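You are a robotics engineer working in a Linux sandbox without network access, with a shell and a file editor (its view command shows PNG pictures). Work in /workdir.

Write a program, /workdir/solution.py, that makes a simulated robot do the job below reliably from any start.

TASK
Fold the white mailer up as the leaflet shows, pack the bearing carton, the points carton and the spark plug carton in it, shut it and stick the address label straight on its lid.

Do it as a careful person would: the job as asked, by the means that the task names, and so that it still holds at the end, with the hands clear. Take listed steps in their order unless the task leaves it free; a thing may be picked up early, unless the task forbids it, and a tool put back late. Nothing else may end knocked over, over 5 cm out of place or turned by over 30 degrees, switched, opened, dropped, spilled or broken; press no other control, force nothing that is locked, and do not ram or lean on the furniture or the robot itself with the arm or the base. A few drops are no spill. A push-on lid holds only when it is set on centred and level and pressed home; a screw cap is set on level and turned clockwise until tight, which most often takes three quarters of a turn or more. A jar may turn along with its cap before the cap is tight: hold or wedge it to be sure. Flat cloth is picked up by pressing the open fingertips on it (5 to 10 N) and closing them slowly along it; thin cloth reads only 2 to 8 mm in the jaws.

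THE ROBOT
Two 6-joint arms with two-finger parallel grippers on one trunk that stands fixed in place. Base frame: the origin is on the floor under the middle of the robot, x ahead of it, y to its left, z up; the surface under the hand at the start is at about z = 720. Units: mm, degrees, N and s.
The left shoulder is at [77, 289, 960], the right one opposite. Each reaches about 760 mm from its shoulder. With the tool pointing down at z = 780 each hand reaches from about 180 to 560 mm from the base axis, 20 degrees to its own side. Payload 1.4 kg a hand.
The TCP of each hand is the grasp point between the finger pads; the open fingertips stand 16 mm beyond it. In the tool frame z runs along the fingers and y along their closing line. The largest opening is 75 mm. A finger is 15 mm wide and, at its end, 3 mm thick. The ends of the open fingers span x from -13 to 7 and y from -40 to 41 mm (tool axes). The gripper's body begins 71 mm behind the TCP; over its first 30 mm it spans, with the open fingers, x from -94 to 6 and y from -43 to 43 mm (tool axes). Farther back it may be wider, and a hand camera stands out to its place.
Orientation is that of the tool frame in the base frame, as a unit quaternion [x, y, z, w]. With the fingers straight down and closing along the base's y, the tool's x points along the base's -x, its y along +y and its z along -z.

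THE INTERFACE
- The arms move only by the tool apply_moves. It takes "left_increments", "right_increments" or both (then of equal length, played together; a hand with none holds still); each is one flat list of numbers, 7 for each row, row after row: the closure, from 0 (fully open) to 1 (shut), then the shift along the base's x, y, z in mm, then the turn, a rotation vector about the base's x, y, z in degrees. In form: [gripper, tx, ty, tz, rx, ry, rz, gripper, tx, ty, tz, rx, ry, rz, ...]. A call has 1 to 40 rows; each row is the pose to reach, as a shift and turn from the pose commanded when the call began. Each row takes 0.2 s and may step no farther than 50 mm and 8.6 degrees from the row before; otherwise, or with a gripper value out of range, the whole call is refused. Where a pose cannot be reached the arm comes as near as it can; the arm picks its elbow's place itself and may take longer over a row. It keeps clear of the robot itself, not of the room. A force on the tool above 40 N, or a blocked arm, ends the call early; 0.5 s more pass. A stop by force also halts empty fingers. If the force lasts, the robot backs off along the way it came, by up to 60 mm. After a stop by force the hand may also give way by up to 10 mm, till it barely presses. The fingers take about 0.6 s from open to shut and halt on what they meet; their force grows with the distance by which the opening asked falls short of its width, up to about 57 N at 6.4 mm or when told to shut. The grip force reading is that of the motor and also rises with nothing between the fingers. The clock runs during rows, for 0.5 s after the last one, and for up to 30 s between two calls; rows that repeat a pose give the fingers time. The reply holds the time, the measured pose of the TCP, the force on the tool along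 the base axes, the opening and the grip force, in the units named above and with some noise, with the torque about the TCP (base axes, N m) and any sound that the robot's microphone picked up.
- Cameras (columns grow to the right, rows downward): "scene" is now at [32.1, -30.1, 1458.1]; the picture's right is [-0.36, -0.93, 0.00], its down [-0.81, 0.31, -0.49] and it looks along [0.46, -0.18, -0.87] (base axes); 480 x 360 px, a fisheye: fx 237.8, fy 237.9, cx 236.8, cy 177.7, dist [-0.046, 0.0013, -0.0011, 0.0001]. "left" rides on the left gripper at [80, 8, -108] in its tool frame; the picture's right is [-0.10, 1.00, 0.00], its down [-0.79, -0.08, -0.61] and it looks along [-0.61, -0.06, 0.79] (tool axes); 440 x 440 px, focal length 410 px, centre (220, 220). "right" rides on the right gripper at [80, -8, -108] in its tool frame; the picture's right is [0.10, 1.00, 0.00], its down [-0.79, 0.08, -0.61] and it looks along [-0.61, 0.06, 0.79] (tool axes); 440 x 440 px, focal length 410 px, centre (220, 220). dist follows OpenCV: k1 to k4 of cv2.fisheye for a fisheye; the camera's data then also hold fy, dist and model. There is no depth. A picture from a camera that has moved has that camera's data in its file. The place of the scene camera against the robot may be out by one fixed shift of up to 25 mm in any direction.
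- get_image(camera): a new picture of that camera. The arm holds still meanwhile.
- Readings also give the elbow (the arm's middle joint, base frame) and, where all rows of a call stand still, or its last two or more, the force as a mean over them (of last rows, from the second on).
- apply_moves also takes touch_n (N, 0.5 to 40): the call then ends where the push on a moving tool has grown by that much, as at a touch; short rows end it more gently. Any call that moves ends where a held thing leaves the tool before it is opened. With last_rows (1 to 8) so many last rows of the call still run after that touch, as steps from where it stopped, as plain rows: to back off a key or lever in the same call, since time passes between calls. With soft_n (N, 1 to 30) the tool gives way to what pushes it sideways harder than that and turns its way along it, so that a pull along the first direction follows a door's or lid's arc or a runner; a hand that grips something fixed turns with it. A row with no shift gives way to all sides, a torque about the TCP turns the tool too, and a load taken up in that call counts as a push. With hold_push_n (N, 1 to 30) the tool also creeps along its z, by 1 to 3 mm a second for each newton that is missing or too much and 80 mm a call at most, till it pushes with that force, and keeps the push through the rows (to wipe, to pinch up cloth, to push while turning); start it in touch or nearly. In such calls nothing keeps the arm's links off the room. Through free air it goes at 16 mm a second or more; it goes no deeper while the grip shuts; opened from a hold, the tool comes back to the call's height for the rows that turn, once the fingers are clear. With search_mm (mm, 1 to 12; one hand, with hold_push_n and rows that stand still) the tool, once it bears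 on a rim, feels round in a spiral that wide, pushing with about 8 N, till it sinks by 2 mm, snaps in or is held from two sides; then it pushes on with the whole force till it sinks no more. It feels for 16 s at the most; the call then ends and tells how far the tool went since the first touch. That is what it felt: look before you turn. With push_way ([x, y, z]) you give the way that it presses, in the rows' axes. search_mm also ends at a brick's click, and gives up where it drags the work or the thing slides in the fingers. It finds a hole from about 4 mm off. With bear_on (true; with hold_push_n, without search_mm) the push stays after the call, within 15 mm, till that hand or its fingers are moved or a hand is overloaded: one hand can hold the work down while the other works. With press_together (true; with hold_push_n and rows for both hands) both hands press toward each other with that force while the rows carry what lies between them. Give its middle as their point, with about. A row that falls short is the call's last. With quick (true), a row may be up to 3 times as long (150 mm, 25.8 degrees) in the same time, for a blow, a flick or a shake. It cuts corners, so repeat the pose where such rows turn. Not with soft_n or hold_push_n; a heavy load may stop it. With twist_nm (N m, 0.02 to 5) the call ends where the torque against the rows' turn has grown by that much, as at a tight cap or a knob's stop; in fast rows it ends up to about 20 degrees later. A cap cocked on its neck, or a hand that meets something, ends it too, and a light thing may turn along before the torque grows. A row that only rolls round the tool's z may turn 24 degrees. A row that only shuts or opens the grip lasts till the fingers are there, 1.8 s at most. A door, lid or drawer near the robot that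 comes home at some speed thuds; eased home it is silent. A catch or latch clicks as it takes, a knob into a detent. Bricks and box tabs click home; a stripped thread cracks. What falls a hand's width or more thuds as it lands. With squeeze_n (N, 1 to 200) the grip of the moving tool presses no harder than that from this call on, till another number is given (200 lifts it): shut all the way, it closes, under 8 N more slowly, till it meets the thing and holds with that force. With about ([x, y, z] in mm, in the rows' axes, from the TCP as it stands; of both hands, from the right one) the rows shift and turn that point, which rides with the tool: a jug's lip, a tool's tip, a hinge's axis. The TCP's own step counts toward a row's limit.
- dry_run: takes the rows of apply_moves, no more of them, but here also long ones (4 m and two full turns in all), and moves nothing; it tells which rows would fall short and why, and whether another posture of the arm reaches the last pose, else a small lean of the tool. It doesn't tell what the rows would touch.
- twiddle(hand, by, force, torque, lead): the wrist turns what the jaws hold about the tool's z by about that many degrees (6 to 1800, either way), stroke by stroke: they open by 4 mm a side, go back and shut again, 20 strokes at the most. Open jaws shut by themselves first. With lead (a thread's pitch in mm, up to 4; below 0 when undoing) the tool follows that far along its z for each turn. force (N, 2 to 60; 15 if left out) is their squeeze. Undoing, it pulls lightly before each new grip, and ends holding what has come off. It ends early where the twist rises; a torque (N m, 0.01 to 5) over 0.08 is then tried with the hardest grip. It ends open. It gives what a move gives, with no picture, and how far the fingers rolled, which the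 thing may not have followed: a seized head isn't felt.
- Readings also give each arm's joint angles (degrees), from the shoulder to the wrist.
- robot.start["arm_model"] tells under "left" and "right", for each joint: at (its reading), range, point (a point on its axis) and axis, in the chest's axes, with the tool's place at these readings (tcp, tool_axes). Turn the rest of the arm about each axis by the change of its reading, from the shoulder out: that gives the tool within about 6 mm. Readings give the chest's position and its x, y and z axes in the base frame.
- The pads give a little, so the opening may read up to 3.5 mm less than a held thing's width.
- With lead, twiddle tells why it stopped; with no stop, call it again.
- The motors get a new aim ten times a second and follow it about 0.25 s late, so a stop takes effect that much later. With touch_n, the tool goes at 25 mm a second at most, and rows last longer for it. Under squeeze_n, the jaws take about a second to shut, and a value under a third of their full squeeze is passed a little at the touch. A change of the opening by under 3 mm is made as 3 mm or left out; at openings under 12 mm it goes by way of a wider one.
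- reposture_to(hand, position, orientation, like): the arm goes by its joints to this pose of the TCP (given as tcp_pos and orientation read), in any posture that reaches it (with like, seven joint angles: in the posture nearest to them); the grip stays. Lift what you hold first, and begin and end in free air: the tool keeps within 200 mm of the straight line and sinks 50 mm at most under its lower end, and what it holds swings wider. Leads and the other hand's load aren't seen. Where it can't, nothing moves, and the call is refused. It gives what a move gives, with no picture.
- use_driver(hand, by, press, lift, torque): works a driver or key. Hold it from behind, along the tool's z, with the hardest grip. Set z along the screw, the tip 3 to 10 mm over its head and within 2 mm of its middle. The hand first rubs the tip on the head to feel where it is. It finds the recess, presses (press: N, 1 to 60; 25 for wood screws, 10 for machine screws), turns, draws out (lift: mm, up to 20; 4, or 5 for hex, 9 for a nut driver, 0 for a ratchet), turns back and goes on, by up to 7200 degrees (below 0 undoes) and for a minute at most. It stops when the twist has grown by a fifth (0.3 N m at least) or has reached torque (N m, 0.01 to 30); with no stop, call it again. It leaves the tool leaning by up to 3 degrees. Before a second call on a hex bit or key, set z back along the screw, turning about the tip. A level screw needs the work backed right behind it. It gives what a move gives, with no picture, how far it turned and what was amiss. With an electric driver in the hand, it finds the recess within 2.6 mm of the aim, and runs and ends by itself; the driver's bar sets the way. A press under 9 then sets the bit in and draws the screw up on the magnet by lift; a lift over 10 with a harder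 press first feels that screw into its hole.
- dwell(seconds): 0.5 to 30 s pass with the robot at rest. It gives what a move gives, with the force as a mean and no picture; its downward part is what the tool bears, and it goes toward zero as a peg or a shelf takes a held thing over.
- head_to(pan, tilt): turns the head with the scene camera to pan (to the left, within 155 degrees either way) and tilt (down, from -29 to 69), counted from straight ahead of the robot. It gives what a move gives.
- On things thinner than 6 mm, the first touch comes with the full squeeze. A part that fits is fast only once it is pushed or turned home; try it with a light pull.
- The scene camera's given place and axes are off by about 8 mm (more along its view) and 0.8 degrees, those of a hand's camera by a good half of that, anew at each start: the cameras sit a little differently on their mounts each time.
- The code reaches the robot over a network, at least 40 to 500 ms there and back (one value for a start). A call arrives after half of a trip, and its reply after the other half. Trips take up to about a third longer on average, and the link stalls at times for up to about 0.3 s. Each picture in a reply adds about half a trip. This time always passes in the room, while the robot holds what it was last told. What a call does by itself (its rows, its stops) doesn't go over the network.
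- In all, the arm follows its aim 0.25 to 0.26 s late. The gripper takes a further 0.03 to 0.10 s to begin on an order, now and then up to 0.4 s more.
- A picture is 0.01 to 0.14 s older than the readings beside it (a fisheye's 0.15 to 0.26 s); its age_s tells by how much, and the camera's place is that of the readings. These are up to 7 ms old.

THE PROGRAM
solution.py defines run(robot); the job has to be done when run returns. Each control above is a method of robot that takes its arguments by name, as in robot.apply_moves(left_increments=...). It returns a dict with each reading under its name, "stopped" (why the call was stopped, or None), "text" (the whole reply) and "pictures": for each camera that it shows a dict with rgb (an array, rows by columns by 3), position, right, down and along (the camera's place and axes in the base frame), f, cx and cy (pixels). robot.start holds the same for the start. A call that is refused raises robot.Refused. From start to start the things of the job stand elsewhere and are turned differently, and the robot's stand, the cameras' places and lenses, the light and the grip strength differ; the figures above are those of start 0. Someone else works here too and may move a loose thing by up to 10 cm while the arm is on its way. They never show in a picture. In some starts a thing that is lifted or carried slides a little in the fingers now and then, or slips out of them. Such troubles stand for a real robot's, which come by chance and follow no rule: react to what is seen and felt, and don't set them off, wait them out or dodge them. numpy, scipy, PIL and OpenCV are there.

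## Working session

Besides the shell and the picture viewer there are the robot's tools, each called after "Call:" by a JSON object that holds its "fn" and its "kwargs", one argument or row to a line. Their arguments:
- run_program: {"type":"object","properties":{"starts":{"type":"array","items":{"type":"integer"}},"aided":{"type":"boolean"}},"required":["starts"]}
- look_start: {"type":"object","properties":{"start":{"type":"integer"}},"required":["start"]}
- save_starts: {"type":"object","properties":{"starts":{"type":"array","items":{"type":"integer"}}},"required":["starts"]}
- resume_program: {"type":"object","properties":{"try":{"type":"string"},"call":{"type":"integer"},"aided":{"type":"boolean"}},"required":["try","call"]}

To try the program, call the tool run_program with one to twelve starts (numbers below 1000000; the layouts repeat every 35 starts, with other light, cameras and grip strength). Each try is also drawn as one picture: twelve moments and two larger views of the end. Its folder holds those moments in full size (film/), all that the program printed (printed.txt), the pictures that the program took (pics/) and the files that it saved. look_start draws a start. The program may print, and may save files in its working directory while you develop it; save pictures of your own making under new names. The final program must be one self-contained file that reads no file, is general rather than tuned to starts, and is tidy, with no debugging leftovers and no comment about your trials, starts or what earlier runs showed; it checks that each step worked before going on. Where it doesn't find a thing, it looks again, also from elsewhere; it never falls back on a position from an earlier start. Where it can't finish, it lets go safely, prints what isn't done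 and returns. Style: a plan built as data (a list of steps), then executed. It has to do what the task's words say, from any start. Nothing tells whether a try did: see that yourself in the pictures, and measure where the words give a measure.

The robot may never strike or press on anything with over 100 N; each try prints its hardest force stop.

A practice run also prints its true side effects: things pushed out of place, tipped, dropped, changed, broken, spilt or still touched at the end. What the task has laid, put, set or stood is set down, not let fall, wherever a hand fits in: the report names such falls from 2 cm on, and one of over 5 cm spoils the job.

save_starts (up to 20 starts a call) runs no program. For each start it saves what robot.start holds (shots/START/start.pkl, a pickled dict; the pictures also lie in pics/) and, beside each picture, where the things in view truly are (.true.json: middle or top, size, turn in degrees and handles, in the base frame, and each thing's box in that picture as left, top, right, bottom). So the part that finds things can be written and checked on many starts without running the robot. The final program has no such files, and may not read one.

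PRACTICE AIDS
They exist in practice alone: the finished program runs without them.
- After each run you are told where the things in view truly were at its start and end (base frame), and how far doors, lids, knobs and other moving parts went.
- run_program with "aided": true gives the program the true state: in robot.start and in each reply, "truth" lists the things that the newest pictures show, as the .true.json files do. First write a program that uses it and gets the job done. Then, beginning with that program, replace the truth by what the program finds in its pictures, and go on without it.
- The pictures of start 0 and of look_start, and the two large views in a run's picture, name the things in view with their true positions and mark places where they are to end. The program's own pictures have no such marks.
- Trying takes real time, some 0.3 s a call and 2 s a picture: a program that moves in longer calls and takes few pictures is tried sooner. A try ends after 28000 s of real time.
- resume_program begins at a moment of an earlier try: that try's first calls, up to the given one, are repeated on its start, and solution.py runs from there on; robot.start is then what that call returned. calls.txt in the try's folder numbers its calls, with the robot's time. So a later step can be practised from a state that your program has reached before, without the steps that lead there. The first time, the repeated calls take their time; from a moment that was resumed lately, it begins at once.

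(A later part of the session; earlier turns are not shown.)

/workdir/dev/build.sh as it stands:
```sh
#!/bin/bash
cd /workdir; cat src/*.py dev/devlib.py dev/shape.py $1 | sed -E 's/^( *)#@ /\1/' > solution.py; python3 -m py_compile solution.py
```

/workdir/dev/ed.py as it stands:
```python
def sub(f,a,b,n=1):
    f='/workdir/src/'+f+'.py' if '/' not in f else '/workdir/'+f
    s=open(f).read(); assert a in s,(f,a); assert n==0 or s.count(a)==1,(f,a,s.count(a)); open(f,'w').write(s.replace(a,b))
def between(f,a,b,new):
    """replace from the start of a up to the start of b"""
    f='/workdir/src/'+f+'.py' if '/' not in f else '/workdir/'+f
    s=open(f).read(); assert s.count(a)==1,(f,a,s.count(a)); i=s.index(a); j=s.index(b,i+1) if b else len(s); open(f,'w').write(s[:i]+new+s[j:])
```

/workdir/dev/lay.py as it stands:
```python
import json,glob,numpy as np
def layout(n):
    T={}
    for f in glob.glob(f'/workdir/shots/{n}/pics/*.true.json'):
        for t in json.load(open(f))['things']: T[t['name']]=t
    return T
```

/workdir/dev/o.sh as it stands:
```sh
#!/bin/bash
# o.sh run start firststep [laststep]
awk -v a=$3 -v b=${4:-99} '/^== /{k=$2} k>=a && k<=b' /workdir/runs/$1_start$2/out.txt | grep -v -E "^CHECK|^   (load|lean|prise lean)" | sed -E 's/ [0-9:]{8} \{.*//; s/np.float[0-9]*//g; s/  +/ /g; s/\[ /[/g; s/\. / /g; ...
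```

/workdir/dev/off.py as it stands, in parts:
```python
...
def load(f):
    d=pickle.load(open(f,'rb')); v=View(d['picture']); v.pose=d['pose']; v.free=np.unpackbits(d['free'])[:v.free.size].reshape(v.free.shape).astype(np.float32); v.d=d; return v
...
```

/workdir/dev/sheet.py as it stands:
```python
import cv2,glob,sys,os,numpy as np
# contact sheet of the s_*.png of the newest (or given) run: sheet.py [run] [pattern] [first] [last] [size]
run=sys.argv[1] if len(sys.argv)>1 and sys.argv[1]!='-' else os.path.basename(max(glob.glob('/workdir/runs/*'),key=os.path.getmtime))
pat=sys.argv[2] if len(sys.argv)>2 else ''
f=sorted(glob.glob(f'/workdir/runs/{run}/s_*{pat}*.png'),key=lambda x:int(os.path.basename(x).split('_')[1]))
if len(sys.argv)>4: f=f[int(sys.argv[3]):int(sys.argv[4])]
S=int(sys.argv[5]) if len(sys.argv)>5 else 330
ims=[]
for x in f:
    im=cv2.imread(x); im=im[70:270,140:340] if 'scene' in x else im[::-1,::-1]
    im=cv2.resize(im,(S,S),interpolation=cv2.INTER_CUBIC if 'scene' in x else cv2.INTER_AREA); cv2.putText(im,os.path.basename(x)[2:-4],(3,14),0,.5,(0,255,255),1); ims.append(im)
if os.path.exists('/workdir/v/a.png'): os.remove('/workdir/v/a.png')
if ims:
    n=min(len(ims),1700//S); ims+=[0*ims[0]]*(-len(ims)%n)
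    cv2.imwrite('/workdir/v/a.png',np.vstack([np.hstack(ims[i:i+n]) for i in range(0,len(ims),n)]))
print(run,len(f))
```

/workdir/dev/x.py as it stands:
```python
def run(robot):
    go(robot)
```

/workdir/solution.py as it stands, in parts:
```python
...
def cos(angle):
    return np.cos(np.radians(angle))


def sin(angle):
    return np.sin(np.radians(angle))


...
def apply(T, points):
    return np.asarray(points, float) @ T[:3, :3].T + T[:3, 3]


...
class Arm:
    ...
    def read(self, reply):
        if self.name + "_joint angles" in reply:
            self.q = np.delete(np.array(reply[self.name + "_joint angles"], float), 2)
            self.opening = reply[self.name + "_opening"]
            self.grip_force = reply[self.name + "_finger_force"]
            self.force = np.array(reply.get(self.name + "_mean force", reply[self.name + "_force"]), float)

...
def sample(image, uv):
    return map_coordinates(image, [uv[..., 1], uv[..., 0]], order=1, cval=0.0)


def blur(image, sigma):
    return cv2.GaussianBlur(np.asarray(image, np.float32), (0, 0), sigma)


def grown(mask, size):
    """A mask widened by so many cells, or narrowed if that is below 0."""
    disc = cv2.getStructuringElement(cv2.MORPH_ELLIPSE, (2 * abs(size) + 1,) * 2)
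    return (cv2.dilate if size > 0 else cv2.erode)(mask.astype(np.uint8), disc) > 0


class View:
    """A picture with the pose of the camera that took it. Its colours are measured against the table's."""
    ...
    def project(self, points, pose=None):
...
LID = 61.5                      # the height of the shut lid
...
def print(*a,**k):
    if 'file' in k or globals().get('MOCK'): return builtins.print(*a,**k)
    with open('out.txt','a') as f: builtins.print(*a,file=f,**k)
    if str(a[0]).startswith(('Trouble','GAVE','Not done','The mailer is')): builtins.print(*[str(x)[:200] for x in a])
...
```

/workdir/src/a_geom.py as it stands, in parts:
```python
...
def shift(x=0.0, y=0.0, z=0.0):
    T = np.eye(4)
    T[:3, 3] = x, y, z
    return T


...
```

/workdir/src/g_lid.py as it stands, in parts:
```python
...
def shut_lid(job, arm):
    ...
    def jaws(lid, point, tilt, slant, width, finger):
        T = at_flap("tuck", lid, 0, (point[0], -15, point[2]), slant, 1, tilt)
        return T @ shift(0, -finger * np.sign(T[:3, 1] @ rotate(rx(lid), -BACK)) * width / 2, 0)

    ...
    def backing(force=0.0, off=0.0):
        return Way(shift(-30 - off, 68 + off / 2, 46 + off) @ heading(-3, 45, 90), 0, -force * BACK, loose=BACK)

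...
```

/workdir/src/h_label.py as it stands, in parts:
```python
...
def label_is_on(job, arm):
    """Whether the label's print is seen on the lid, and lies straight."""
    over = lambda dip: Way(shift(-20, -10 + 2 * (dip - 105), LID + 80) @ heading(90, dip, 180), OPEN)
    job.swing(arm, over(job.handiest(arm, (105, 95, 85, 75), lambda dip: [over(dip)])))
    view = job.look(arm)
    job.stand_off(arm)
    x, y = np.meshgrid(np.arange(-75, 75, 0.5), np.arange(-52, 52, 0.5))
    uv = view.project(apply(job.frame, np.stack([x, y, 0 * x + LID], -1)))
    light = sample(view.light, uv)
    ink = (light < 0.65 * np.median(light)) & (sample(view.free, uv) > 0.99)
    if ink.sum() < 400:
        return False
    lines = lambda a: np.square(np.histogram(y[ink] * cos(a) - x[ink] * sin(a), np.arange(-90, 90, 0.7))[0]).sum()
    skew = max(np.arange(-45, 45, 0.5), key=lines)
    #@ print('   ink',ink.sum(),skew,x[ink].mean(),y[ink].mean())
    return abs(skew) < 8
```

```bash
cd /workdir; W=150 dev/o.sh 096 21 19 | awk 'NR>14'; python3 dev/sheet.py 096_start21 "" 5 15 330
```

```text
[1334] t113 r [-16 25.1 152.3] F[1.3 -3.9 3.6] w45 g4 bW=91 fW=90 lid=12 tuck=115 [429,-6,721] -90
[1336] t113 r [-15.6 25.5 151.8] F[1.8 -3.9 4.3] w45 g3 bW=91 fW=90 lid=11 tuck=115 [429,-6,721] -90
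 [1338] STOP stopped in row 1 (right hand): the held thing left the tool; the commanded pose is now the measured one
 stop dev ('r', array([-0.4, 2.2, 1.1, -2 , 2.7, -1.2]), array([29., 3]), array([28., 60., 39., 78., 49., -56]))
[1342] backed l [-31.7 69.3 38 ] F[0.4 5.1 -1.3] w0 g46 bW=91 fW=90 Llidwing=103 lid=19 tuck=115 [429,-6,721] -90
[1342] r [-16.4 16.5 155.4] F[0.4 -1.6 6.5] w32 g9 
[1343] a20 r [-16.7 8.7 152.4] F[-2.2 0.7 8.1] w32 g9 bW=91 fW=90 Llidwing=103 lid=23 tuck=115 [429,-6,721] -90
[1344] a27 r [-16.5 -0.9 145.2] F[-1.3 -0.7 8 ] w32 g9 bW=91 fW=90 Llidwing=103 lid=30 tuck=115 [429,-6,721] -90
[1345] a33 r [-17 -9.9 137.5] F[-1.5 -2 8.2] w32 g9 bW=91 fW=90 Llidwing=103 lid=36 tuck=115 [429,-6,721] -90
[1346] a40 r [-17.4 -18.3 128.9] F[-1.6 -3 7 ] w32 g9 bW=91 fW=90 Llidwing=103 lid=43 tuck=115 [429,-6,721] -90
[1347] a46 r [-17.5 -25.1 119.6] F[-2.8 -3.8 4.8] w32 g8 bW=91 fW=90 Llidwing=103 lid=49 tuck=115 [429,-6,721] -90
[1348] a53 r [-14.3 -28.8 111.1] F[-1.2 -4.9 6 ] w31 g7 bW=91 fW=90 Llidwing=103 lid=55 tuck=115 [431,-8,721] -89
[1349] a59 r [-9.5 -30.9 97.9] F[-1.4 -5.3 2.4] w33 g2 bW=91 fW=90 Llidwing=103 lid=62 tuck=115 [433,-10,721] -87
[1351] a66 r [-8.4 -34.2 84.5] F[0 -6.6 3.9] w33 g3 bW=91 fW=90 Llidwing=103 lid=69 tuck=115 [434,-10,721] -86
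[1353] turned r [-6.3 -33.4 87.8] F[1.1 -3.6 2.6] w34 g5 bW=91 fW=90 Llidwing=103 lid=72 tuck=102 [434,-10,721] -86
[1354] p69 r [-5.6 -54.2 82.5] F[-1.1 1.9 0.6] w62 g0 bW=91 fW=90 Llidwing=103 lid=73 tuck=102 [421,-10,721] -87
[1355] p73 r [-8.5 -54.2 80.2] F[0.9 2.4 2.1] w62 g0 bW=91 fW=90 Llidwing=103 lid=74 tuck=101 [421,-10,721] -87
[1357] p78 r [-13.8 -56 75.1] F[1.7 -0 2.7] w62 g0 bW=91 fW=90 Llidwing=103 lid=76 tuck=100 [421,-10,721] -87
[1358] p84 r [-15.1 -57.3 65.6] F[1.1 0.1 4.1] w62 g0 bW=91 fW=90 Llidwing=103 lid=83 tuck=96 [421,-10,721] -87
[1359] p90 r [-15.3 -56.3 56 ] F[1.7 -1.1 3.4] w62 g0 bW=91 fW=89 Llidwing=103 lid=89 tuck=91 [421,-10,721] -87
[1360] p90 r [-16.4 -55.9 56.1] F[2.3 0.5 3.4] w62 g0 bW=91 fW=89 Llidwing=103 lid=89 tuck=91 [421,-10,721] -87
[1362] press r [-14.9 -54.7 52.8] F[-0.4 -0.7 7.2] w62 g1 bW=91 fW=89 Llidwing=103 lid=91 tuck=88 [421,-10,721] -87
[1364] press r [-14.7 -53.6 53.3] F[0.1 -1.3 10 ] w62 g1 bW=91 fW=89 Llidwing=103 lid=91 tuck=88 [421,-10,721] -87
[1367] home r [-14.4 -53.2 52.7] F[0.4 -1.5 10.6] w62 g1 bW=91 fW=89 Llidwing=103 lid=91 tuck=88 [421,-10,721] -87
[1372] at [428 -8] -86.5 share 0.95 err [7 1.9 0.5]
[1377] lid seen at 92 l [-149.3 -0.9 121 ] F[-1.2 -1.9 -0.2] w75 g0 LWtop=78 lid=92 RWtop=77 tuck=88 
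== 20 stick the label on
 label 30 5 [-3.6 -1.2 0.2] 0.9 0.97
[1411] at label r [278.4 88.1 76.6] F[0 -0.3 -1.4] w26 g0 
[1417] peeled r [280.1 86.9 161.6] F[-0.1 1.5 -0.4] w0 g60 
[1419] at [428 -8] -86.6 share 0.94 Rin=96/103
[1422] at [430 -8] -87.0 share 0.98 Rin=96/103
[1433] above r [17.6 -11.1 117.8] F[0.5 -0.2 -1.1] w0 g60 
[1471] pressed l [19.4 23.4 67.4] F[-0.4 -0.9 12.6] w0 g47 
Trouble as I tried to stick the label on: it isn't seen to be done.
GAVE UP stick the label on
[1496] failed l [-374.6 -82.2 189.8] F[-0.2 1.6 0.4] w40 r [365.5 -118.7 189.5] F[0.1 1.7 0.2] w75 | fW=89 LWtop=78 lid=91 RWtop=76
096_start21 10
```

View /workdir/v/a.png

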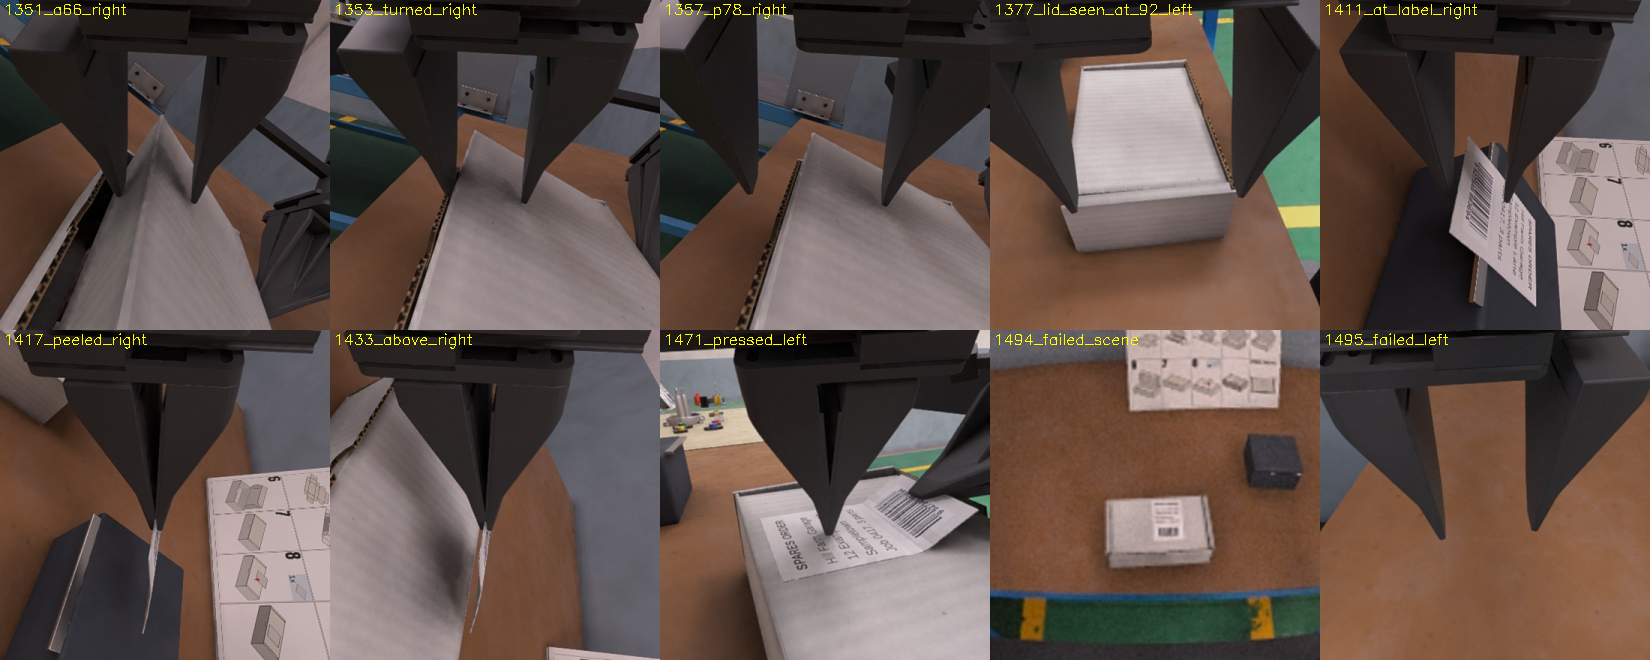

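```bash
cd /workdir; ls runs/096_start21/v_*; python3 - <<'E'
import pickle,cv2,glob,numpy as np
f=sorted(glob.glob('/workdir/runs/096_start21/v_*right.pkl'))[-1]
d=pickle.load(open(f,'rb')); im=d['picture']['rgb'][...,::-1].copy()
free=np.unpackbits(d['free']).reshape(440,440)
cv2.imwrite('/workdir/v/a.png',np.hstack([im,im*free[...,None]]))
E
grep -n "class View" -A75 src/c_see.py
```

```text
runs/096_start21/v_1309_scene.pkl
runs/096_start21/v_1372_scene.pkl
runs/096_start21/v_1375_left.pkl
runs/096_start21/v_1380_scene.pkl
runs/096_start21/v_1391_right.pkl
runs/096_start21/v_1419_scene.pkl
runs/096_start21/v_1422_scene.pkl
runs/096_start21/v_1491_right.pkl
17:class View:
18-    """A picture with the pose of the camera that took it. Its colours are measured against the table's."""
19-
20-    def __init__(self, picture):
21-        self.pose = pose_of(picture["position"], picture["right"], picture["down"], picture["along"])
22-        self.focal = np.array([picture["f"], picture.get("fy", picture["f"])])
23-        self.centre = np.array([picture["cx"], picture["cy"]]) - 0.5
24-        self.fisheye = [] if picture.get("dist") is None else list(picture["dist"])
25-        #@ self.rgb=picture["rgb"]
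26-        r, g, b = rgb = np.moveaxis(blur(picture["rgb"], 0.7) + 3, 2, 0)
27-        brown = (1.6 * b < r) & (r < 2.7 * b) & (1.2 * g < r) & (r < 1.75 * g) & (g > 50)
28-        r, g, b = rgb / np.float32(np.median(rgb[:, brown], 1) if brown.sum() > 2000 else (125, 85, 60))[:, None, None]
29-        self.light, self.red, self.blue = g, np.log(r / g), np.log(b / g)
30-        self.card = (b - r) / 1.4                               # 1 on white card, 0 on the table
31-        self.foreign = np.minimum(np.hypot(self.red, self.blue) / 0.42, 1)
32-        self.free = np.ones_like(g)                             # 0 where the picture tells nothing
33-
34-    def project(self, points, pose=None):
35-        p = apply(inv(self.pose if pose is None else pose), points)
36-        if not self.fisheye:
37-            return p[..., :2] / np.maximum(p[..., 2:], 1.0) * self.focal + self.centre
38-        radius = np.maximum(np.hypot(p[..., 0], p[..., 1]), 1e-9)
39-        angle = np.arctan2(radius, p[..., 2])
40-        bent = angle * np.polyval([*self.fisheye[::-1], 1], angle ** 2)
41-        return p[..., :2] * (bent / radius)[..., None] * self.focal + self.centre
42-
43-    def plan(self, image, height=0.0):
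44-        """An image of this view as it falls on the map's grid at a height over the table."""
45-        uv = self.project(GRID + (TABLE + height) * UP).astype(np.float32)
46-        return cv2.remap(np.asarray(image, np.float32), uv[..., 0], uv[..., 1], cv2.INTER_LINEAR)
47-
48-    def hide(self, middles, radii):
49-        """Marks what lies behind some balls as not seen."""
50-        self.free = self.free.copy()
51-        for middle, radius in zip(middles, radii):
52-            ray = middle - self.pose[:3, 3]
53-            if ray @ self.pose[:3, 2] > 20:
54-                across = unit(np.cross(ray, self.pose[:3, 0]))
55-                ring = [cos(a) * across + sin(a) * np.cross(unit(ray), across) for a in range(0, 360, 30)]
56-                cv2.fillConvexPoly(self.free, self.project(middle + (radius + 6) * np.array(ring)).round().astype(np.int32), 0)
57-
58-    def cover(self, faces, zoom=1):
59-        """The pixels that some faces cover. A face is a pose and an outline in its plane z = 0."""
60-        mask = np.zeros(np.multiply(self.free.shape, zoom), np.uint8)
61-        for T, polygon in faces:
62-            ring = np.c_[polygon, np.zeros(len(polygon))]
63-            ring = np.linspace(ring, np.roll(ring, -1, 0), 3, endpoint=False, axis=1).reshape(-1, 3)
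64-            uv = np.clip((self.project(apply(T, ring)) + 0.5) * zoom - 0.5, -9000, 9000)
65-            cv2.fillPoly(mask, [np.round(uv * 8).astype(np.int32)], 1, shift=3)
66-        return mask
67-
68-
69-PITCH = 5.0
70-GRID = np.stack(np.meshgrid(np.arange(-150, 1101, PITCH), np.arange(-800, 801, PITCH), 0), -1)[:, :, 0]
71-
72-
73-def cell(points):
74-    """The map's column and row of points."""
75-    return (np.asarray(points)[..., :2] - GRID[0, 0, :2]) / PITCH
76-
77-
78-def peak(plan):
79-    """The highest value on a map, and its place."""
80-    return plan.max(), GRID.reshape(-1, 3)[plan.argmax()]
81-
82-
83-def rectangle(length, width):
84-    return mirrored([(length / 2, -width / 2), (length / 2, width / 2)])
85-
86-
87-def cuboid(T, size):
88-    """The faces of a block that stands with the middle of its foot at T."""
89-    x, y, z = size
90-    T = T @ shift(z=z / 2)
91-    return [(T @ facing @ shift(z=s * depth / 2), outline) for s in (-1, 1) for facing, depth, outline in (
92-        (rz(0), z, rectangle(x, y)), (rx(90), y, rectangle(x, z)), (ry(90), x, rectangle(z, y)))]
```

View /workdir/v/a.png

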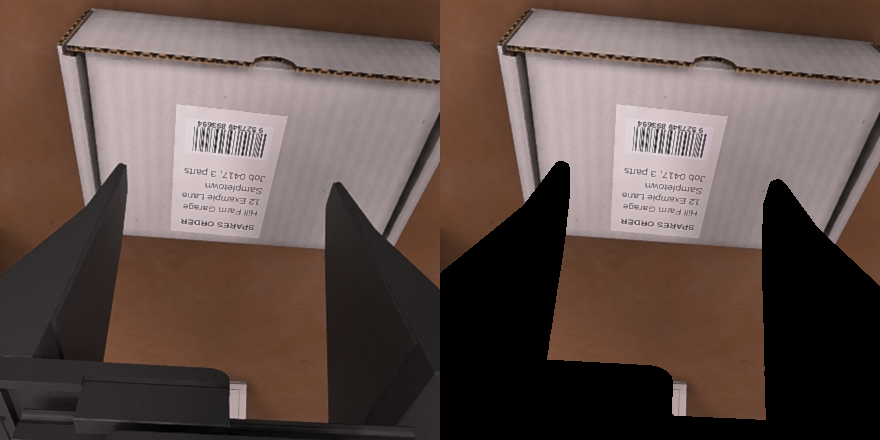

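```bash
cd /workdir; cat > /tmp/t.py <<'E'
import pickle,glob,sys
G={'__name__':'s'}; exec(open('/workdir/solution.py').read(),G); globals().update({k:v for k,v in G.items() if k!='print'})
d=pickle.load(open(sorted(glob.glob('/workdir/runs/096_start21/v_*right.pkl'))[-1],'rb'))
view=View(d['picture']); view.pose=d['pose']; view.free=np.unpackbits(d['free']).reshape(440,440).astype(np.float32)
x, y = np.meshgrid(np.arange(-75, 75, 0.5), np.arange(-52, 52, 0.5))
uv = view.project(apply(d['frame'], np.stack([x, y, 0 * x + LID], -1)))
light = sample(view.light, uv); free=sample(view.free,uv)>.99
for th in (.65,.75,.85): print(th,((light<th*np.median(light))&free).sum())
for th in (.85,.9,.93):
    ink=(light<th*blur(light,5))&grown(free,-12)
    lines = lambda a: np.square(np.histogram(y[ink] * cos(a) - x[ink] * sin(a), np.arange(-90, 90, 0.7))[0]).sum()
    print(th,ink.sum(),max(np.arange(-45, 45, 0.5), key=lines),x[ink].mean(),y[ink].mean())
cv2.imwrite('/workdir/v/a.png',np.hstack([np.clip(light*100,0,255),ink*255])[::-1])
E
python3 /tmp/t.py; grep -n "^def blur" -A3 src/*.py;  grep -n "^def grown" -A6 src/*.py; grep -n "^LABEL" src/*.py
```

```text
0.65 137
0.75 427
0.85 8236
0.85 1367 0.0 17.228968544257498 -1.2593269934162399
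0.9 2538 0.0 16.533884948778567 3.661544523246651
0.93 3786 0.0 15.800449022715267 4.0150554675118855
src/c_see.py:7:def blur(image, sigma):
src/c_see.py-8-    return cv2.GaussianBlur(np.asarray(image, np.float32), (0, 0), sigma)
src/c_see.py-9-
src/c_see.py-10-
src/c_see.py:11:def grown(mask, size):
src/c_see.py-12-    """A mask widened by so many cells, or narrowed if that is below 0."""
src/c_see.py-13-    disc = cv2.getStructuringElement(cv2.MORPH_ELLIPSE, (2 * abs(size) + 1,) * 2)
src/c_see.py-14-    return (cv2.dilate if size > 0 else cv2.erode)(mask.astype(np.uint8), disc) > 0
src/c_see.py-15-
src/c_see.py-16-
src/c_see.py-17-class View:
src/c_see.py:205:LABEL, FEEDER = (90, 60), (118, 120, 75)
src/h_label.py:5:LABEL_PLACE = (17, 0)[ WARN:0@0.442] global loadsave.cpp:1063 imwrite_ Unsupported depth image for selected encoder is fallbacked to CV_8U.
```

View /workdir/v/a.png

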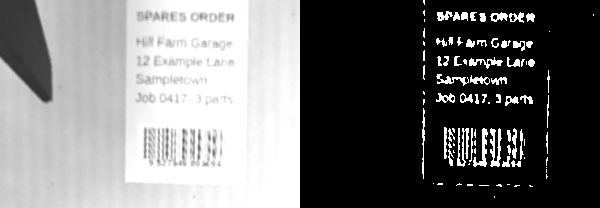

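```bash
cd /workdir/dev; python3 - <<'E'
from ed import *
sub('h_label','LABEL_PLACE = (17, 0)','LABEL_PLACE = (17, -4)')
sub('h_label','''    ink = (light < 0.65 * np.median(light)) & (sample(view.free, uv) > 0.99)
    if ink.sum() < 400:''','''    ink = (light < 0.92 * blur(light, 5)) & grown(sample(view.free, uv) > 0.99, -12)
    if ink.sum() < 400:''')
sub('h_label','np.arange(-90, 90, 0.7))','np.arange(-90.25, 90))')
sub('h_label','np.arange(-45, 45, 0.5), key','np.arange(-30, 30, 0.5), key')
sub('g_lid','(point[0], -15, point[2])','(point[0], -24, point[2])')
sub('g_lid','shift(-30 - off, 68','shift(-26 - off, 68')
E
cd ..; dev/build.sh dev/x.py; nproc; (for L in "0,1,2,3,4,5,6,7,8" "9,10,11,12,13,14,15,16,17" "18,19,20,21,22,23,24,25,26" "27,28,29,30,31,32,33,34"; do timeout 550 python3 -u dev/mock.py $L 19 20 > /tmp/m_${L%%,*}.txt 2>&1 & done; wait); cat /tmp/m_0.txt /tmp/m_9.txt /tmp/m_18.txt /tmp/m_27.txt | grep -v "BLOCK\|^   [0-9]* s\|   label" | sed -E 's/\[\(.*\), \(/(/' | cut -c1-120 | tr '\n' ' ' | sed 's/####/\n/g' | cut -c1-250
```

```text
2

 layout 0 (440, 0, -90)] 
 layout 1 (440, 20, -90)] 
 layout 2 (440, 0, -90)] 
 layout 3 (440, 0, -90)] 
 layout 4 (440, 0, -90)] 
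 layout 5 (440, 0, -90)] 
 layout 6 (440, 40, -90)] 
 layout 7 (440, 0, -90)] 
 layout 8 (440, 0, -90)]     do2217/stick_lab2156/peel_labe2140:  lean right 12     do2217/stick_lab2156/peel_labe2147:  lean right 15 
 layout 9 (440, 0, -90)] 
 layout 10 (440, 0, -90)] 
 layout 11 (440, 0, -90)] 
 layout 12 (440, 0, -90)] 
 layout 13 (440, 0, -90)] 
 layout 14 (440, 0, -90)] 
 layout 15 (440, 0, -90)] 
 layout 16 (440, 0, -90)] 
 layout 17 (440, 0, -90)] 
 layout 18 (440, 0, -90)] 
 layout 19 (440, 0, -90)] 
 layout 20 (440, 70, -90)] 
 layout 21 (440, 0, -90)] 
 layout 22 (440, 70, -90)] 
 layout 23 (440, 0, -90)]     do2217/stick_lab2156/peel_labe2140:  lean right 13 
 layout 24 (440, 0, -90)] 
 layout 25 (440, 0, -90)] 
 layout 26 (440, 0, -90)] 
 layout 27 (440, 0, -90)] 
 layout 28 (440, 0, -90)] 
 layout 29 (440, 0, -90)] 
 layout 30 (440, 0, -90)] 
 layout 31 (440, 0, -90)] 
 layout 32 (434, 10, -90)] 
 layout 33 (434, 90, -90)] 
 layout 34 (440, 0, -90)] 
```

Call:
{"fn": "run_program", "kwargs": {
  "starts": [1,2,4,5,7,9,10,12,13,15,16,22],
  "aided": true
}}

```text
start 1: the program crashed; ended at 3 s after 6 calls; force stops 0; side effects: none; picture: runs/097_start1/film.png
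truly, at the start (base frame, mm): white mailer middle [404.0, 12.0, 721.0], turned 142.0 degrees; bearing carton middle [477.0, 356.0, 729.0], turned 154.0 degrees; white mailer inside top [401.0, 8.0, 723.0], turned 142.0 degrees; points carton middle [429.0, -454.0, 730.0], turned -176.0 degrees; spark plug carton middle [336.0, 278.0, 732.0], turned -42.0 degrees; address label middle [526.0, -297.0, 795.0], turned -55.0 degrees; white mailer right front ear middle [360.0, 162.0, 721.0], turned to -0.0 degrees (shut 90.0, open 0.0); white mailer right outer wall middle [298.0, 95.0, 721.0], turned to 0.0 degrees (shut 90.0, open 0.0); white mailer right wall top middle [272.0, 115.0, 721.0], turned to 0.0 degrees (shut 90.0, open 0.0); white mailer right inner wall middle [246.0, 136.0, 721.0], turned to 0.0 degrees (shut 90.0, open 0.0); white mailer front wall middle [460.0, 84.0, 721.0], turned to 0.0 degrees (shut 90.0, open 0.0); white mailer lid middle [291.0, -132.0, 721.0], turned to -0.0 degrees (shut 90.0, open 0.0); white mailer tuck flap middle [237.0, -200.0, 721.0], turned to -0.0 degrees (shut 90.0, open 0.0); white mailer right back ear middle [247.0, 19.0, 721.0], turned to 0.0 degrees (shut 90.0, open 0.0); white mailer left lid wing middle [380.0, -204.0, 721.0], turned to 0.0 degrees (shut 90.0, open 0.0); white mailer back wall middle [346.0, -61.0, 721.0], turned to -0.0 degrees (shut 90.0, open 0.0)
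truly, at the end (base frame, mm): white mailer middle [404.0, 12.0, 721.0], turned 142.0 degrees; bearing carton middle [477.0, 356.0, 729.0], turned 154.0 degrees; white mailer inside top [401.0, 8.0, 723.0], turned 142.0 degrees; points carton middle [429.0, -454.0, 730.0], turned -176.0 degrees; spark plug carton middle [336.0, 278.0, 732.0], turned -42.0 degrees; address label middle [526.0, -297.0, 795.0], turned -55.0 degrees; white mailer right front ear middle [360.0, 162.0, 721.0], turned to -0.0 degrees (shut 90.0, open 0.0); white mailer right outer wall middle [298.0, 95.0, 721.0], turned to 0.0 degrees (shut 90.0, open 0.0); white mailer right wall top middle [272.0, 115.0, 721.0], turned to 0.0 degrees (shut 90.0, open 0.0); white mailer right inner wall middle [246.0, 136.0, 721.0], turned to 0.0 degrees (shut 90.0, open 0.0); white mailer front wall middle [460.0, 84.0, 721.0], turned to 0.0 degrees (shut 90.0, open 0.0); white mailer lid middle [291.0, -132.0, 721.0], turned to -0.0 degrees (shut 90.0, open 0.0); white mailer tuck flap middle [237.0, -200.0, 721.0], turned to -0.0 degrees (shut 90.0, open 0.0); white mailer right back ear middle [247.0, 19.0, 721.0], turned to 0.0 degrees (shut 90.0, open 0.0); white mailer left lid wing middle [380.0, -204.0, 721.0], turned to 0.0 degrees (shut 90.0, open 0.0); white mailer back wall middle [346.0, -61.0, 721.0], turned to -0.0 degrees (shut 90.0, open 0.0)
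truly, parts that move: white mailer right front ear turns from 90 (shut) to 0 (open) degrees: -0 at the start, -0 to -0 on the way, -0 at the end; white mailer right outer wall turns from 90 (shut) to 0 (open) degrees: 0 at the start, 0 to 0 on the way, 0 at the end; white mailer right wall top turns from 90 (shut) to 0 (open) degrees: 0 at the start, 0 to 0 on the way, 0 at the end; white mailer right inner wall turns from 90 (shut) to 0 (open) degrees: 0 at the start, 0 to 0 on the way, 0 at the end; white mailer front wall turns from 90 (shut) to 0 (open) degrees: 0 at the start, 0 to 0 on the way, 0 at the end; white mailer lid turns from 90 (shut) to 0 (open) degrees: -0 at the start, -0 to -0 on the way, -0 at the end; white mailer tuck flap turns from 90 (shut) to 0 (open) degrees: -0 at the start, -0 to -0 on the way, -0 at the end; white mailer right back ear turns from 90 (shut) to 0 (open) degrees: 0 at the start, 0 to 0 on the way, 0 at the end
Trouble as I tried to find the things: -0.0013333333333331865 is not a number from 0 to 1.
GAVE UP find the things
Traceback (most recent call last):
  File "solution.py", line 2505, in run
    go(robot)
    ~~^^^^^^^
  File "solution.py", line 2449, in go
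    return play(robot,first,last if count is None else first+count-1,source)
  File "solution.py", line 2424, in play
    if not ok: print('GAVE UP',step.title); show(job,'failed','scene','left','right'); return job
                                            ~~~~^^^^^^^^^^^^^^^^^^^^^^^^^^^^^^^^^^^^^
  File "solution.py", line 2347, in show
    print(f'[{job.rig.robot.n}]',label,*[where(job,a) for a in job.arms if a.tip[2,3]<915 or abs(a.tip[1,3])<400],'|',angles(job))
                                         ~~~~~^^^^^^^
  File "solution.py", line 2342, in where
    def where(job,arm): return '%s %s F%s w%.0f'%(arm.name[0],apply(inv(job.frame),arm.tip[:3,3]),rotate(inv(job.frame),arm.force),arm.opening)
                                                                    ~~~^^^^^^^^^^^
  File "solution.py", line 90, in inv
    I[:3, :3] = T[:3, :3].T
                ~^^^^^^^^
TypeError: 'NoneType' object is not subscriptable

start 2: the program ran to its end; ended at 1688 s after 904 calls; force stops 1, the hardest at 40 N; side effects: pk mailer is still touched; picture: runs/097_start2/film.png
truly, at the start (base frame, mm): white mailer middle [520.0, 16.0, 721.0], turned -158.0 degrees; bearing carton middle [528.0, 416.0, 729.0], turned 172.0 degrees; white mailer inside top [522.0, 12.0, 723.0], turned -158.0 degrees; points carton middle [355.0, -384.0, 730.0], turned 43.0 degrees; spark plug carton middle [374.0, 336.0, 732.0], turned 151.0 degrees; address label middle [490.0, -400.0, 795.0], turned -59.0 degrees; white mailer right back ear middle [436.0, -116.0, 721.0], turned to 0.0 degrees (shut 90.0, open 0.0); white mailer right inner wall middle [334.0, -59.0, 721.0], turned to 0.0 degrees (shut 90.0, open 0.0); white mailer right wall top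 middle [365.0, -46.0, 721.0], turned to 0.0 degrees (shut 90.0, open 0.0); white mailer right lid wing middle [482.0, -197.0, 721.0], turned to 0.0 degrees (shut 90.0, open 0.0); white mailer right outer wall middle [396.0, -34.0, 721.0], turned to 0.0 degrees (shut 90.0, open 0.0); white mailer right front ear middle [369.0, 53.0, 721.0], turned to -0.0 degrees (shut 90.0, open 0.0); white mailer back wall middle [555.0, -70.0, 721.0], turned to -0.0 degrees (shut 90.0, open 0.0); white mailer lid middle [588.0, -153.0, 721.0], turned to -0.0 degrees (shut 90.0, open 0.0); label feeder middle [522.0, -380.0, 757.0], turned -59.0 degrees; white mailer tuck flap middle [621.0, -234.0, 721.0], turned to -0.0 degrees (shut 90.0, open 0.0)
truly, at the end (base frame, mm): white mailer middle [406.0, 60.0, 721.0], turned -83.0 degrees; white mailer inside top [410.0, 61.0, 723.0], turned -83.0 degrees; spark plug carton middle [427.0, 354.0, 732.0], turned 179.0 degrees; white mailer right inner wall middle [417.0, -35.0, 754.0], turned to 98.9 degrees (shut 90.0, open 0.0); white mailer right outer wall middle [418.0, -43.0, 752.0], turned to 89.6 degrees (shut 90.0, open 0.0); white mailer right front ear middle [384.0, -43.0, 751.0], turned to 89.6 degrees (shut 90.0, open 0.0); white mailer right wall top middle [418.0, -39.0, 783.0], turned to 80.3 degrees (shut 90.0, open 0.0); white mailer front wall middle [345.0, 53.0, 752.0], turned to 90.0 degrees (shut 90.0, open 0.0); white mailer back wall middle [467.0, 68.0, 752.0], turned to 88.6 degrees (shut 90.0, open 0.0); white mailer right lid wing middle [483.0, -46.0, 844.0], turned to 0.0 degrees (shut 90.0, open 0.0); white mailer lid middle [469.0, 68.0, 842.0], turned to 0.2 degrees (shut 90.0, open 0.0); white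 mailer left lid wing middle [456.0, 182.0, 844.0], turned to -0.5 degrees (shut 90.0, open 0.0); white mailer tuck flap middle [471.0, 68.0, 929.0], turned to 0.1 degrees (shut 90.0, open 0.0); leaflet middle [852.0, -62.0, 853.0], turned -99.0 degrees
truly, parts that move: white mailer right back ear turns from 90 (shut) to 0 (open) degrees: 0 at the start, -28.4 to 159.9 on the way, 89.6 at the end; white mailer right inner wall turns from 90 (shut) to 0 (open) degrees: 0 at the start, 0 to 100.2 on the way, 98.9 at the end; white mailer right wall top turns from 90 (shut) to 0 (open) degrees: 0 at the start, -0.3 to 98.2 on the way, 80.3 at the end; white mailer right lid wing turns from 90 (shut) to 0 (open) degrees: 0 at the start, 0 to 0 on the way, 0 at the end; white mailer right outer wall turns from 90 (shut) to 0 (open) degrees: 0 at the start, 0 to 90.7 on the way, 89.6 at the end; white mailer right front ear turns from 90 (shut) to 0 (open) degrees: -0 at the start, -29.3 to 166.4 on the way, 89.6 at the end; white mailer back wall turns from 90 (shut) to 0 (open) degrees: -0 at the start, -1.1 to 148.1 on the way, 88.6 at the end; white mailer lid turns from 90 (shut) to 0 (open) degrees: -0 at the start, -8 to 9.2 on the way, 0.2 at the end
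Trouble as I tried to roll the right wall over: a move was cut short: stopped in row 1 (left hand): the force on the tool passed its limit at 40 N (the readings are from after the stop); the commanded
GAVE UP roll the right wall over

start 4: the program crashed; ended at 5 s after 6 calls; force stops 0; side effects: none; picture: runs/097_start4/film.png
truly, at the start (base frame, mm): white mailer middle [485.0, -33.0, 721.0], turned 22.0 degrees; bearing carton middle [327.0, 421.0, 729.0], turned 79.0 degrees; white mailer inside top [483.0, -29.0, 723.0], turned 22.0 degrees; points carton middle [580.0, -206.0, 730.0], turned -93.0 degrees; spark plug carton middle [467.0, 396.0, 732.0], turned 123.0 degrees; address label middle [461.0, -349.0, 795.0], turned -94.0 degrees; white mailer left inner wall middle [298.0, -107.0, 721.0], turned to 0.0 degrees (shut 90.0, open 0.0); white mailer left wall top middle [329.0, -95.0, 721.0], turned to 0.0 degrees (shut 90.0, open 0.0); white mailer left outer wall middle [360.0, -82.0, 721.0], turned to 0.0 degrees (shut 90.0, open 0.0); white mailer left lid wing middle [310.0, 95.0, 721.0], turned to 0.0 degrees (shut 90.0, open 0.0); white mailer left front ear middle [400.0, -164.0, 721.0], turned to -0.0 degrees (shut 90.0, open 0.0); white mailer left back ear middle [333.0, 4.0, 721.0], turned to 0.0 degrees (shut 90.0, open 0.0); white mailer lid middle [417.0, 137.0, 721.0], turned to -0.0 degrees (shut 90.0, open 0.0); white mailer tuck flap middle [385.0, 217.0, 721.0], turned to -0.0 degrees (shut 90.0, open 0.0); white mailer back wall middle [451.0, 53.0, 721.0], turned to -0.0 degrees (shut 90.0, open 0.0); white mailer front wall middle [519.0, -118.0, 721.0], turned to 0.0 degrees (shut 90.0, open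 0.0)
truly, at the end (base frame, mm): white mailer middle [485.0, -33.0, 721.0], turned 22.0 degrees; bearing carton middle [327.0, 421.0, 729.0], turned 79.0 degrees; white mailer inside top [483.0, -29.0, 723.0], turned 22.0 degrees; points carton middle [580.0, -206.0, 730.0], turned -93.0 degrees; spark plug carton middle [467.0, 396.0, 732.0], turned 123.0 degrees; address label middle [461.0, -349.0, 795.0], turned -94.0 degrees; white mailer left inner wall middle [298.0, -107.0, 721.0], turned to 0.0 degrees (shut 90.0, open 0.0); white mailer left wall top middle [329.0, -95.0, 721.0], turned to 0.0 degrees (shut 90.0, open 0.0); white mailer left outer wall middle [360.0, -82.0, 721.0], turned to 0.0 degrees (shut 90.0, open 0.0); white mailer left lid wing middle [310.0, 95.0, 721.0], turned to 0.0 degrees (shut 90.0, open 0.0); white mailer left front ear middle [400.0, -164.0, 721.0], turned to -0.0 degrees (shut 90.0, open 0.0); white mailer left back ear middle [333.0, 4.0, 721.0], turned to 0.0 degrees (shut 90.0, open 0.0); white mailer lid middle [417.0, 137.0, 721.0], turned to -0.0 degrees (shut 90.0, open 0.0); white mailer tuck flap middle [385.0, 217.0, 721.0], turned to -0.0 degrees (shut 90.0, open 0.0); white mailer back wall middle [451.0, 53.0, 721.0], turned to -0.0 degrees (shut 90.0, open 0.0); white mailer front wall middle [519.0, -118.0, 721.0], turned to 0.0 degrees (shut 90.0, open 0.0)
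truly, parts that move: white mailer left inner wall turns from 90 (shut) to 0 (open) degrees: 0 at the start, 0 to 0 on the way, 0 at the end; white mailer left wall top turns from 90 (shut) to 0 (open) degrees: 0 at the start, 0 to 0 on the way, 0 at the end; white mailer left outer wall turns from 90 (shut) to 0 (open) degrees: 0 at the start, 0 to 0 on the way, 0 at the end; white mailer left lid wing turns from 90 (shut) to 0 (open) degrees: 0 at the start, 0 to 0 on the way, 0 at the end; white mailer left front ear turns from 90 (shut) to 0 (open) degrees: -0 at the start, -0 to -0 on the way, -0 at the end; white mailer left back ear turns from 90 (shut) to 0 (open) degrees: 0 at the start, 0 to 0 on the way, 0 at the end; white mailer lid turns from 90 (shut) to 0 (open) degrees: -0 at the start, -0 to -0 on the way, -0 at the end; white mailer tuck flap turns from 90 (shut) to 0 (open) degrees: -0 at the start, -0 to -0 on the way, -0 at the end
Trouble as I tried to find the things: -0.0013333333333331865 is not a number from 0 to 1.
GAVE UP find the things
Traceback (most recent call last):
  File "solution.py", line 2505, in run
    go(robot)
    ~~^^^^^^^
  File "solution.py", line 2449, in go
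    return play(robot,first,last if count is None else first+count-1,source)
  File "solution.py", line 2424, in play
    if not ok: print('GAVE UP',step.title); show(job,'failed','scene','left','right'); return job
                                            ~~~~^^^^^^^^^^^^^^^^^^^^^^^^^^^^^^^^^^^^^
  File "solution.py", line 2347, in show
    print(f'[{job.rig.robot.n}]',label,*[where(job,a) for a in job.arms if a.tip[2,3]<915 or abs(a.tip[1,3])<400],'|',angles(job))
                                         ~~~~~^^^^^^^
  File "solution.py", line 2342, in where
    def where(job,arm): return '%s %s F%s w%.0f'%(arm.name[0],apply(inv(job.frame),arm.tip[:3,3]),rotate(inv(job.frame),arm.force),arm.opening)
                                                                    ~~~^^^^^^^^^^^
  File "solution.py", line 90, in inv
    I[:3, :3] = T[:3, :3].T
                ~^^^^^^^^
TypeError: 'NoneType' object is not subscriptable

start 5: the program ran to its end; ended at 1736 s after 784 calls; force stops 1, the hardest at 40 N; side effects: none; picture: runs/097_start5/film.png
truly, at the start (base frame, mm): white mailer middle [423.0, -44.0, 721.0], turned -143.0 degrees; bearing carton middle [378.0, 324.0, 729.0], turned 14.0 degrees; white mailer inside top [425.0, -47.0, 723.0], turned -143.0 degrees; points carton middle [421.0, -365.0, 730.0], turned 152.0 degrees; spark plug carton middle [312.0, 194.0, 732.0], turned 108.0 degrees; address label middle [550.0, -438.0, 795.0], turned -87.0 degrees; white mailer right back ear middle [376.0, -194.0, 721.0], turned to 0.0 degrees (shut 90.0, open 0.0); white mailer right lid wing middle [442.0, -260.0, 721.0], turned to 0.0 degrees (shut 90.0, open 0.0); white mailer right outer wall middle [316.0, -125.0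, 721.0], turned to 0.0 degrees (shut 90.0, open 0.0); white mailer right wall top middle [289.0, -146.0, 721.0], turned to 0.0 degrees (shut 90.0, open 0.0); white mailer right inner wall middle [263.0, -166.0, 721.0], turned to 0.0 degrees (shut 90.0, open 0.0); white mailer front wall middle [367.0, 29.0, 721.0], turned to 0.0 degrees (shut 90.0, open 0.0); white mailer back wall middle [479.0, -118.0, 721.0], turned to -0.0 degrees (shut 90.0, open 0.0); white mailer lid middle [533.0, -190.0, 721.0], turned to -0.0 degrees (shut 90.0, open 0.0); white mailer left front ear middle [470.0, 105.0, 721.0], turned to -0.0 degrees (shut 90.0, open 0.0); white mailer right front ear middle [267.0, -49.0, 721.0], turned to -0.0 degrees (shut 90.0, open 0.0)
truly, at the end (base frame, mm): white mailer middle [460.0, -10.0, 721.0], turned -115.0 degrees; bearing carton middle [430.0, 365.0, 729.0], turned 0.0 degrees; white mailer inside top [464.0, -12.0, 723.0], turned -115.0 degrees; spark plug carton middle [349.0, 425.0, 732.0], turned -140.0 degrees; white mailer tuck flap middle [526.0, -42.0, 929.0], turned to -0.9 degrees (shut 90.0, open 0.0); white mailer lid middle [521.0, -39.0, 842.0], turned to -1.2 degrees (shut 90.0, open 0.0); white mailer right lid wing middle [472.0, -143.0, 843.0], turned to 0.0 degrees (shut 90.0, open 0.0); white mailer left lid wing middle [570.0, 64.0, 843.0], turned to 0.0 degrees (shut 90.0, open 0.0); white mailer back wall middle [517.0, -37.0, 752.0], turned to 87.8 degrees (shut 90.0, open 0.0); white mailer left wall top middle [503.0, 80.0, 783.0], turned to 89.9 degrees (shut 90.0, open 0.0); white mailer right back ear middle [469.0, -154.0, 750.0], turned to -13.7 degrees (shut 90.0, open 0.0); white mailer front wall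 middle [404.0, 17.0, 752.0], turned to 87.4 degrees (shut 90.0, open 0.0); white mailer left inner wall middle [502.0, 77.0, 753.0], turned to 89.5 degrees (shut 90.0, open 0.0); white mailer right front ear middle [348.0, -98.0, 751.0], turned to -3.7 degrees (shut 90.0, open 0.0); white mailer right outer wall middle [403.0, -131.0, 722.0], turned to 0.2 degrees (shut 90.0, open 0.0); white mailer right wall top middle [389.0, -162.0, 722.0], turned to -1.0 degrees (shut 90.0, open 0.0)
truly, parts that move: white mailer right back ear turns from 90 (shut) to 0 (open) degrees: 0 at the start, -28.5 to 0.1 on the way, -13.7 at the end; white mailer right lid wing turns from 90 (shut) to 0 (open) degrees: 0 at the start, 0 to 0 on the way, 0 at the end; white mailer right outer wall turns from 90 (shut) to 0 (open) degrees: 0 at the start, -0.1 to 1.3 on the way, 0.2 at the end; white mailer right wall top turns from 90 (shut) to 0 (open) degrees: 0 at the start, -1.3 to 0.8 on the way, -1 at the end; white mailer right inner wall turns from 90 (shut) to 0 (open) degrees: 0 at the start, -0.1 to 41.6 on the way, 17.5 at the end; white mailer front wall turns from 90 (shut) to 0 (open) degrees: 0 at the start, 0 to 142.1 on the way, 87.4 at the end; white mailer back wall turns from 90 (shut) to 0 (open) degrees: -0 at the start, -0.7 to 148.2 on the way, 87.8 at the end; white mailer lid turns from 90 (shut) to 0 (open) degrees: -0 at the start, -8.1 to 9.6 on the way, -1.2 at the end
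Trouble as I tried to fold the right ears in: a pose is out of reach: row 1 (row 1: the arm can't take that pose from this posture; short by 24.0 mm and 4.0 degrees).
GAVE UP fold the right ears in

start 7: the program ran to its end; ended at 15 s after 9 calls; force stops 0; side effects: none; picture: runs/097_start7/film.png
truly, at the start (base frame, mm): white mailer middle [351.0, -28.0, 721.0], turned -76.0 degrees; bearing carton middle [418.0, 266.0, 729.0], turned -37.0 degrees; white mailer inside top [355.0, -28.0, 723.0], turned -76.0 degrees; points carton middle [332.0, -454.0, 730.0], turned 140.0 degrees; spark plug carton middle [502.0, 387.0, 732.0], turned 68.0 degrees; address label middle [515.0, -323.0, 795.0], turned -105.0 degrees; white mailer left wall top middle [310.0, 134.0, 721.0], turned to 0.0 degrees (shut 90.0, open 0.0); white mailer left inner wall middle [302.0, 166.0, 721.0], turned to 0.0 degrees (shut 90.0, open 0.0); white mailer left outer wall middle [318.0, 101.0, 721.0], turned to 0.0 degrees (shut 90.0, open 0.0); white mailer left front ear middle [232.0, 73.0, 721.0], turned to -0.0 degrees (shut 90.0, open 0.0); white mailer right front ear middle [295.0, -174.0, 721.0], turned to -0.0 degrees (shut 90.0, open 0.0); white mailer left back ear middle [408.0, 117.0, 721.0], turned to 0.0 degrees (shut 90.0, open 0.0); white mailer right outer wall middle [384.0, -158.0, 721.0], turned to 0.0 degrees (shut 90.0, open 0.0); white mailer front wall middle [262.0, -51.0, 721.0], turned to 0.0 degrees (shut 90.0, open 0.0); white mailer right wall top middle [393.0, -191.0, 721.0], turned to 0.0 degrees (shut 90.0, open 0.0); white mailer right inner wall middle [401.0, -223.0, 721.0], turned to 0.0 degrees (shut 90.0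, open 0.0)
truly, at the end (base frame, mm): white mailer middle [351.0, -28.0, 721.0], turned -76.0 degrees; bearing carton middle [418.0, 266.0, 729.0], turned -37.0 degrees; white mailer inside top [355.0, -28.0, 723.0], turned -76.0 degrees; points carton middle [332.0, -454.0, 730.0], turned 140.0 degrees; spark plug carton middle [502.0, 387.0, 732.0], turned 68.0 degrees; address label middle [515.0, -323.0, 795.0], turned -105.0 degrees; white mailer right inner wall middle [401.0, -223.0, 721.0], turned to 0.0 degrees (shut 90.0, open 0.0); white mailer right front ear middle [295.0, -174.0, 721.0], turned to -0.0 degrees (shut 90.0, open 0.0); label feeder middle [552.0, -333.0, 757.0], turned -105.0 degrees; white mailer left inner wall middle [302.0, 166.0, 721.0], turned to 0.0 degrees (shut 90.0, open 0.0); white mailer right wall top middle [393.0, -191.0, 721.0], turned to 0.0 degrees (shut 90.0, open 0.0); white mailer right outer wall middle [384.0, -158.0, 721.0], turned to 0.0 degrees (shut 90.0, open 0.0); white mailer left wall top middle [310.0, 134.0, 721.0], turned to 0.0 degrees (shut 90.0, open 0.0)
truly, parts that move: white mailer left wall top turns from 90 (shut) to 0 (open) degrees: 0 at the start, 0 to 0 on the way, 0 at the end; white mailer left inner wall turns from 90 (shut) to 0 (open) degrees: 0 at the start, 0 to 0 on the way, 0 at the end; white mailer left outer wall turns from 90 (shut) to 0 (open) degrees: 0 at the start, 0 to 0 on the way, 0 at the end; white mailer left front ear turns from 90 (shut) to 0 (open) degrees: -0 at the start, -0 to -0 on the way, -0 at the end; white mailer right front ear turns from 90 (shut) to 0 (open) degrees: -0 at the start, -0 to -0 on the way, -0 at the end; white mailer left back ear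 turns from 90 (shut) to 0 (open) degrees: 0 at the start, 0 to 0 on the way, 0 at the end; white mailer right outer wall turns from 90 (shut) to 0 (open) degrees: 0 at the start, 0 to 0 on the way, 0 at the end; white mailer front wall turns from 90 (shut) to 0 (open) degrees: 0 at the start, 0 to 0 on the way, 0 at the end
Trouble as I tried to find the things: the flat mailer isn't found.
GAVE UP find the things

start 9: the program crashed; ended at 3 s after 6 calls; force stops 0; side effects: none; picture: runs/097_start9/film.png
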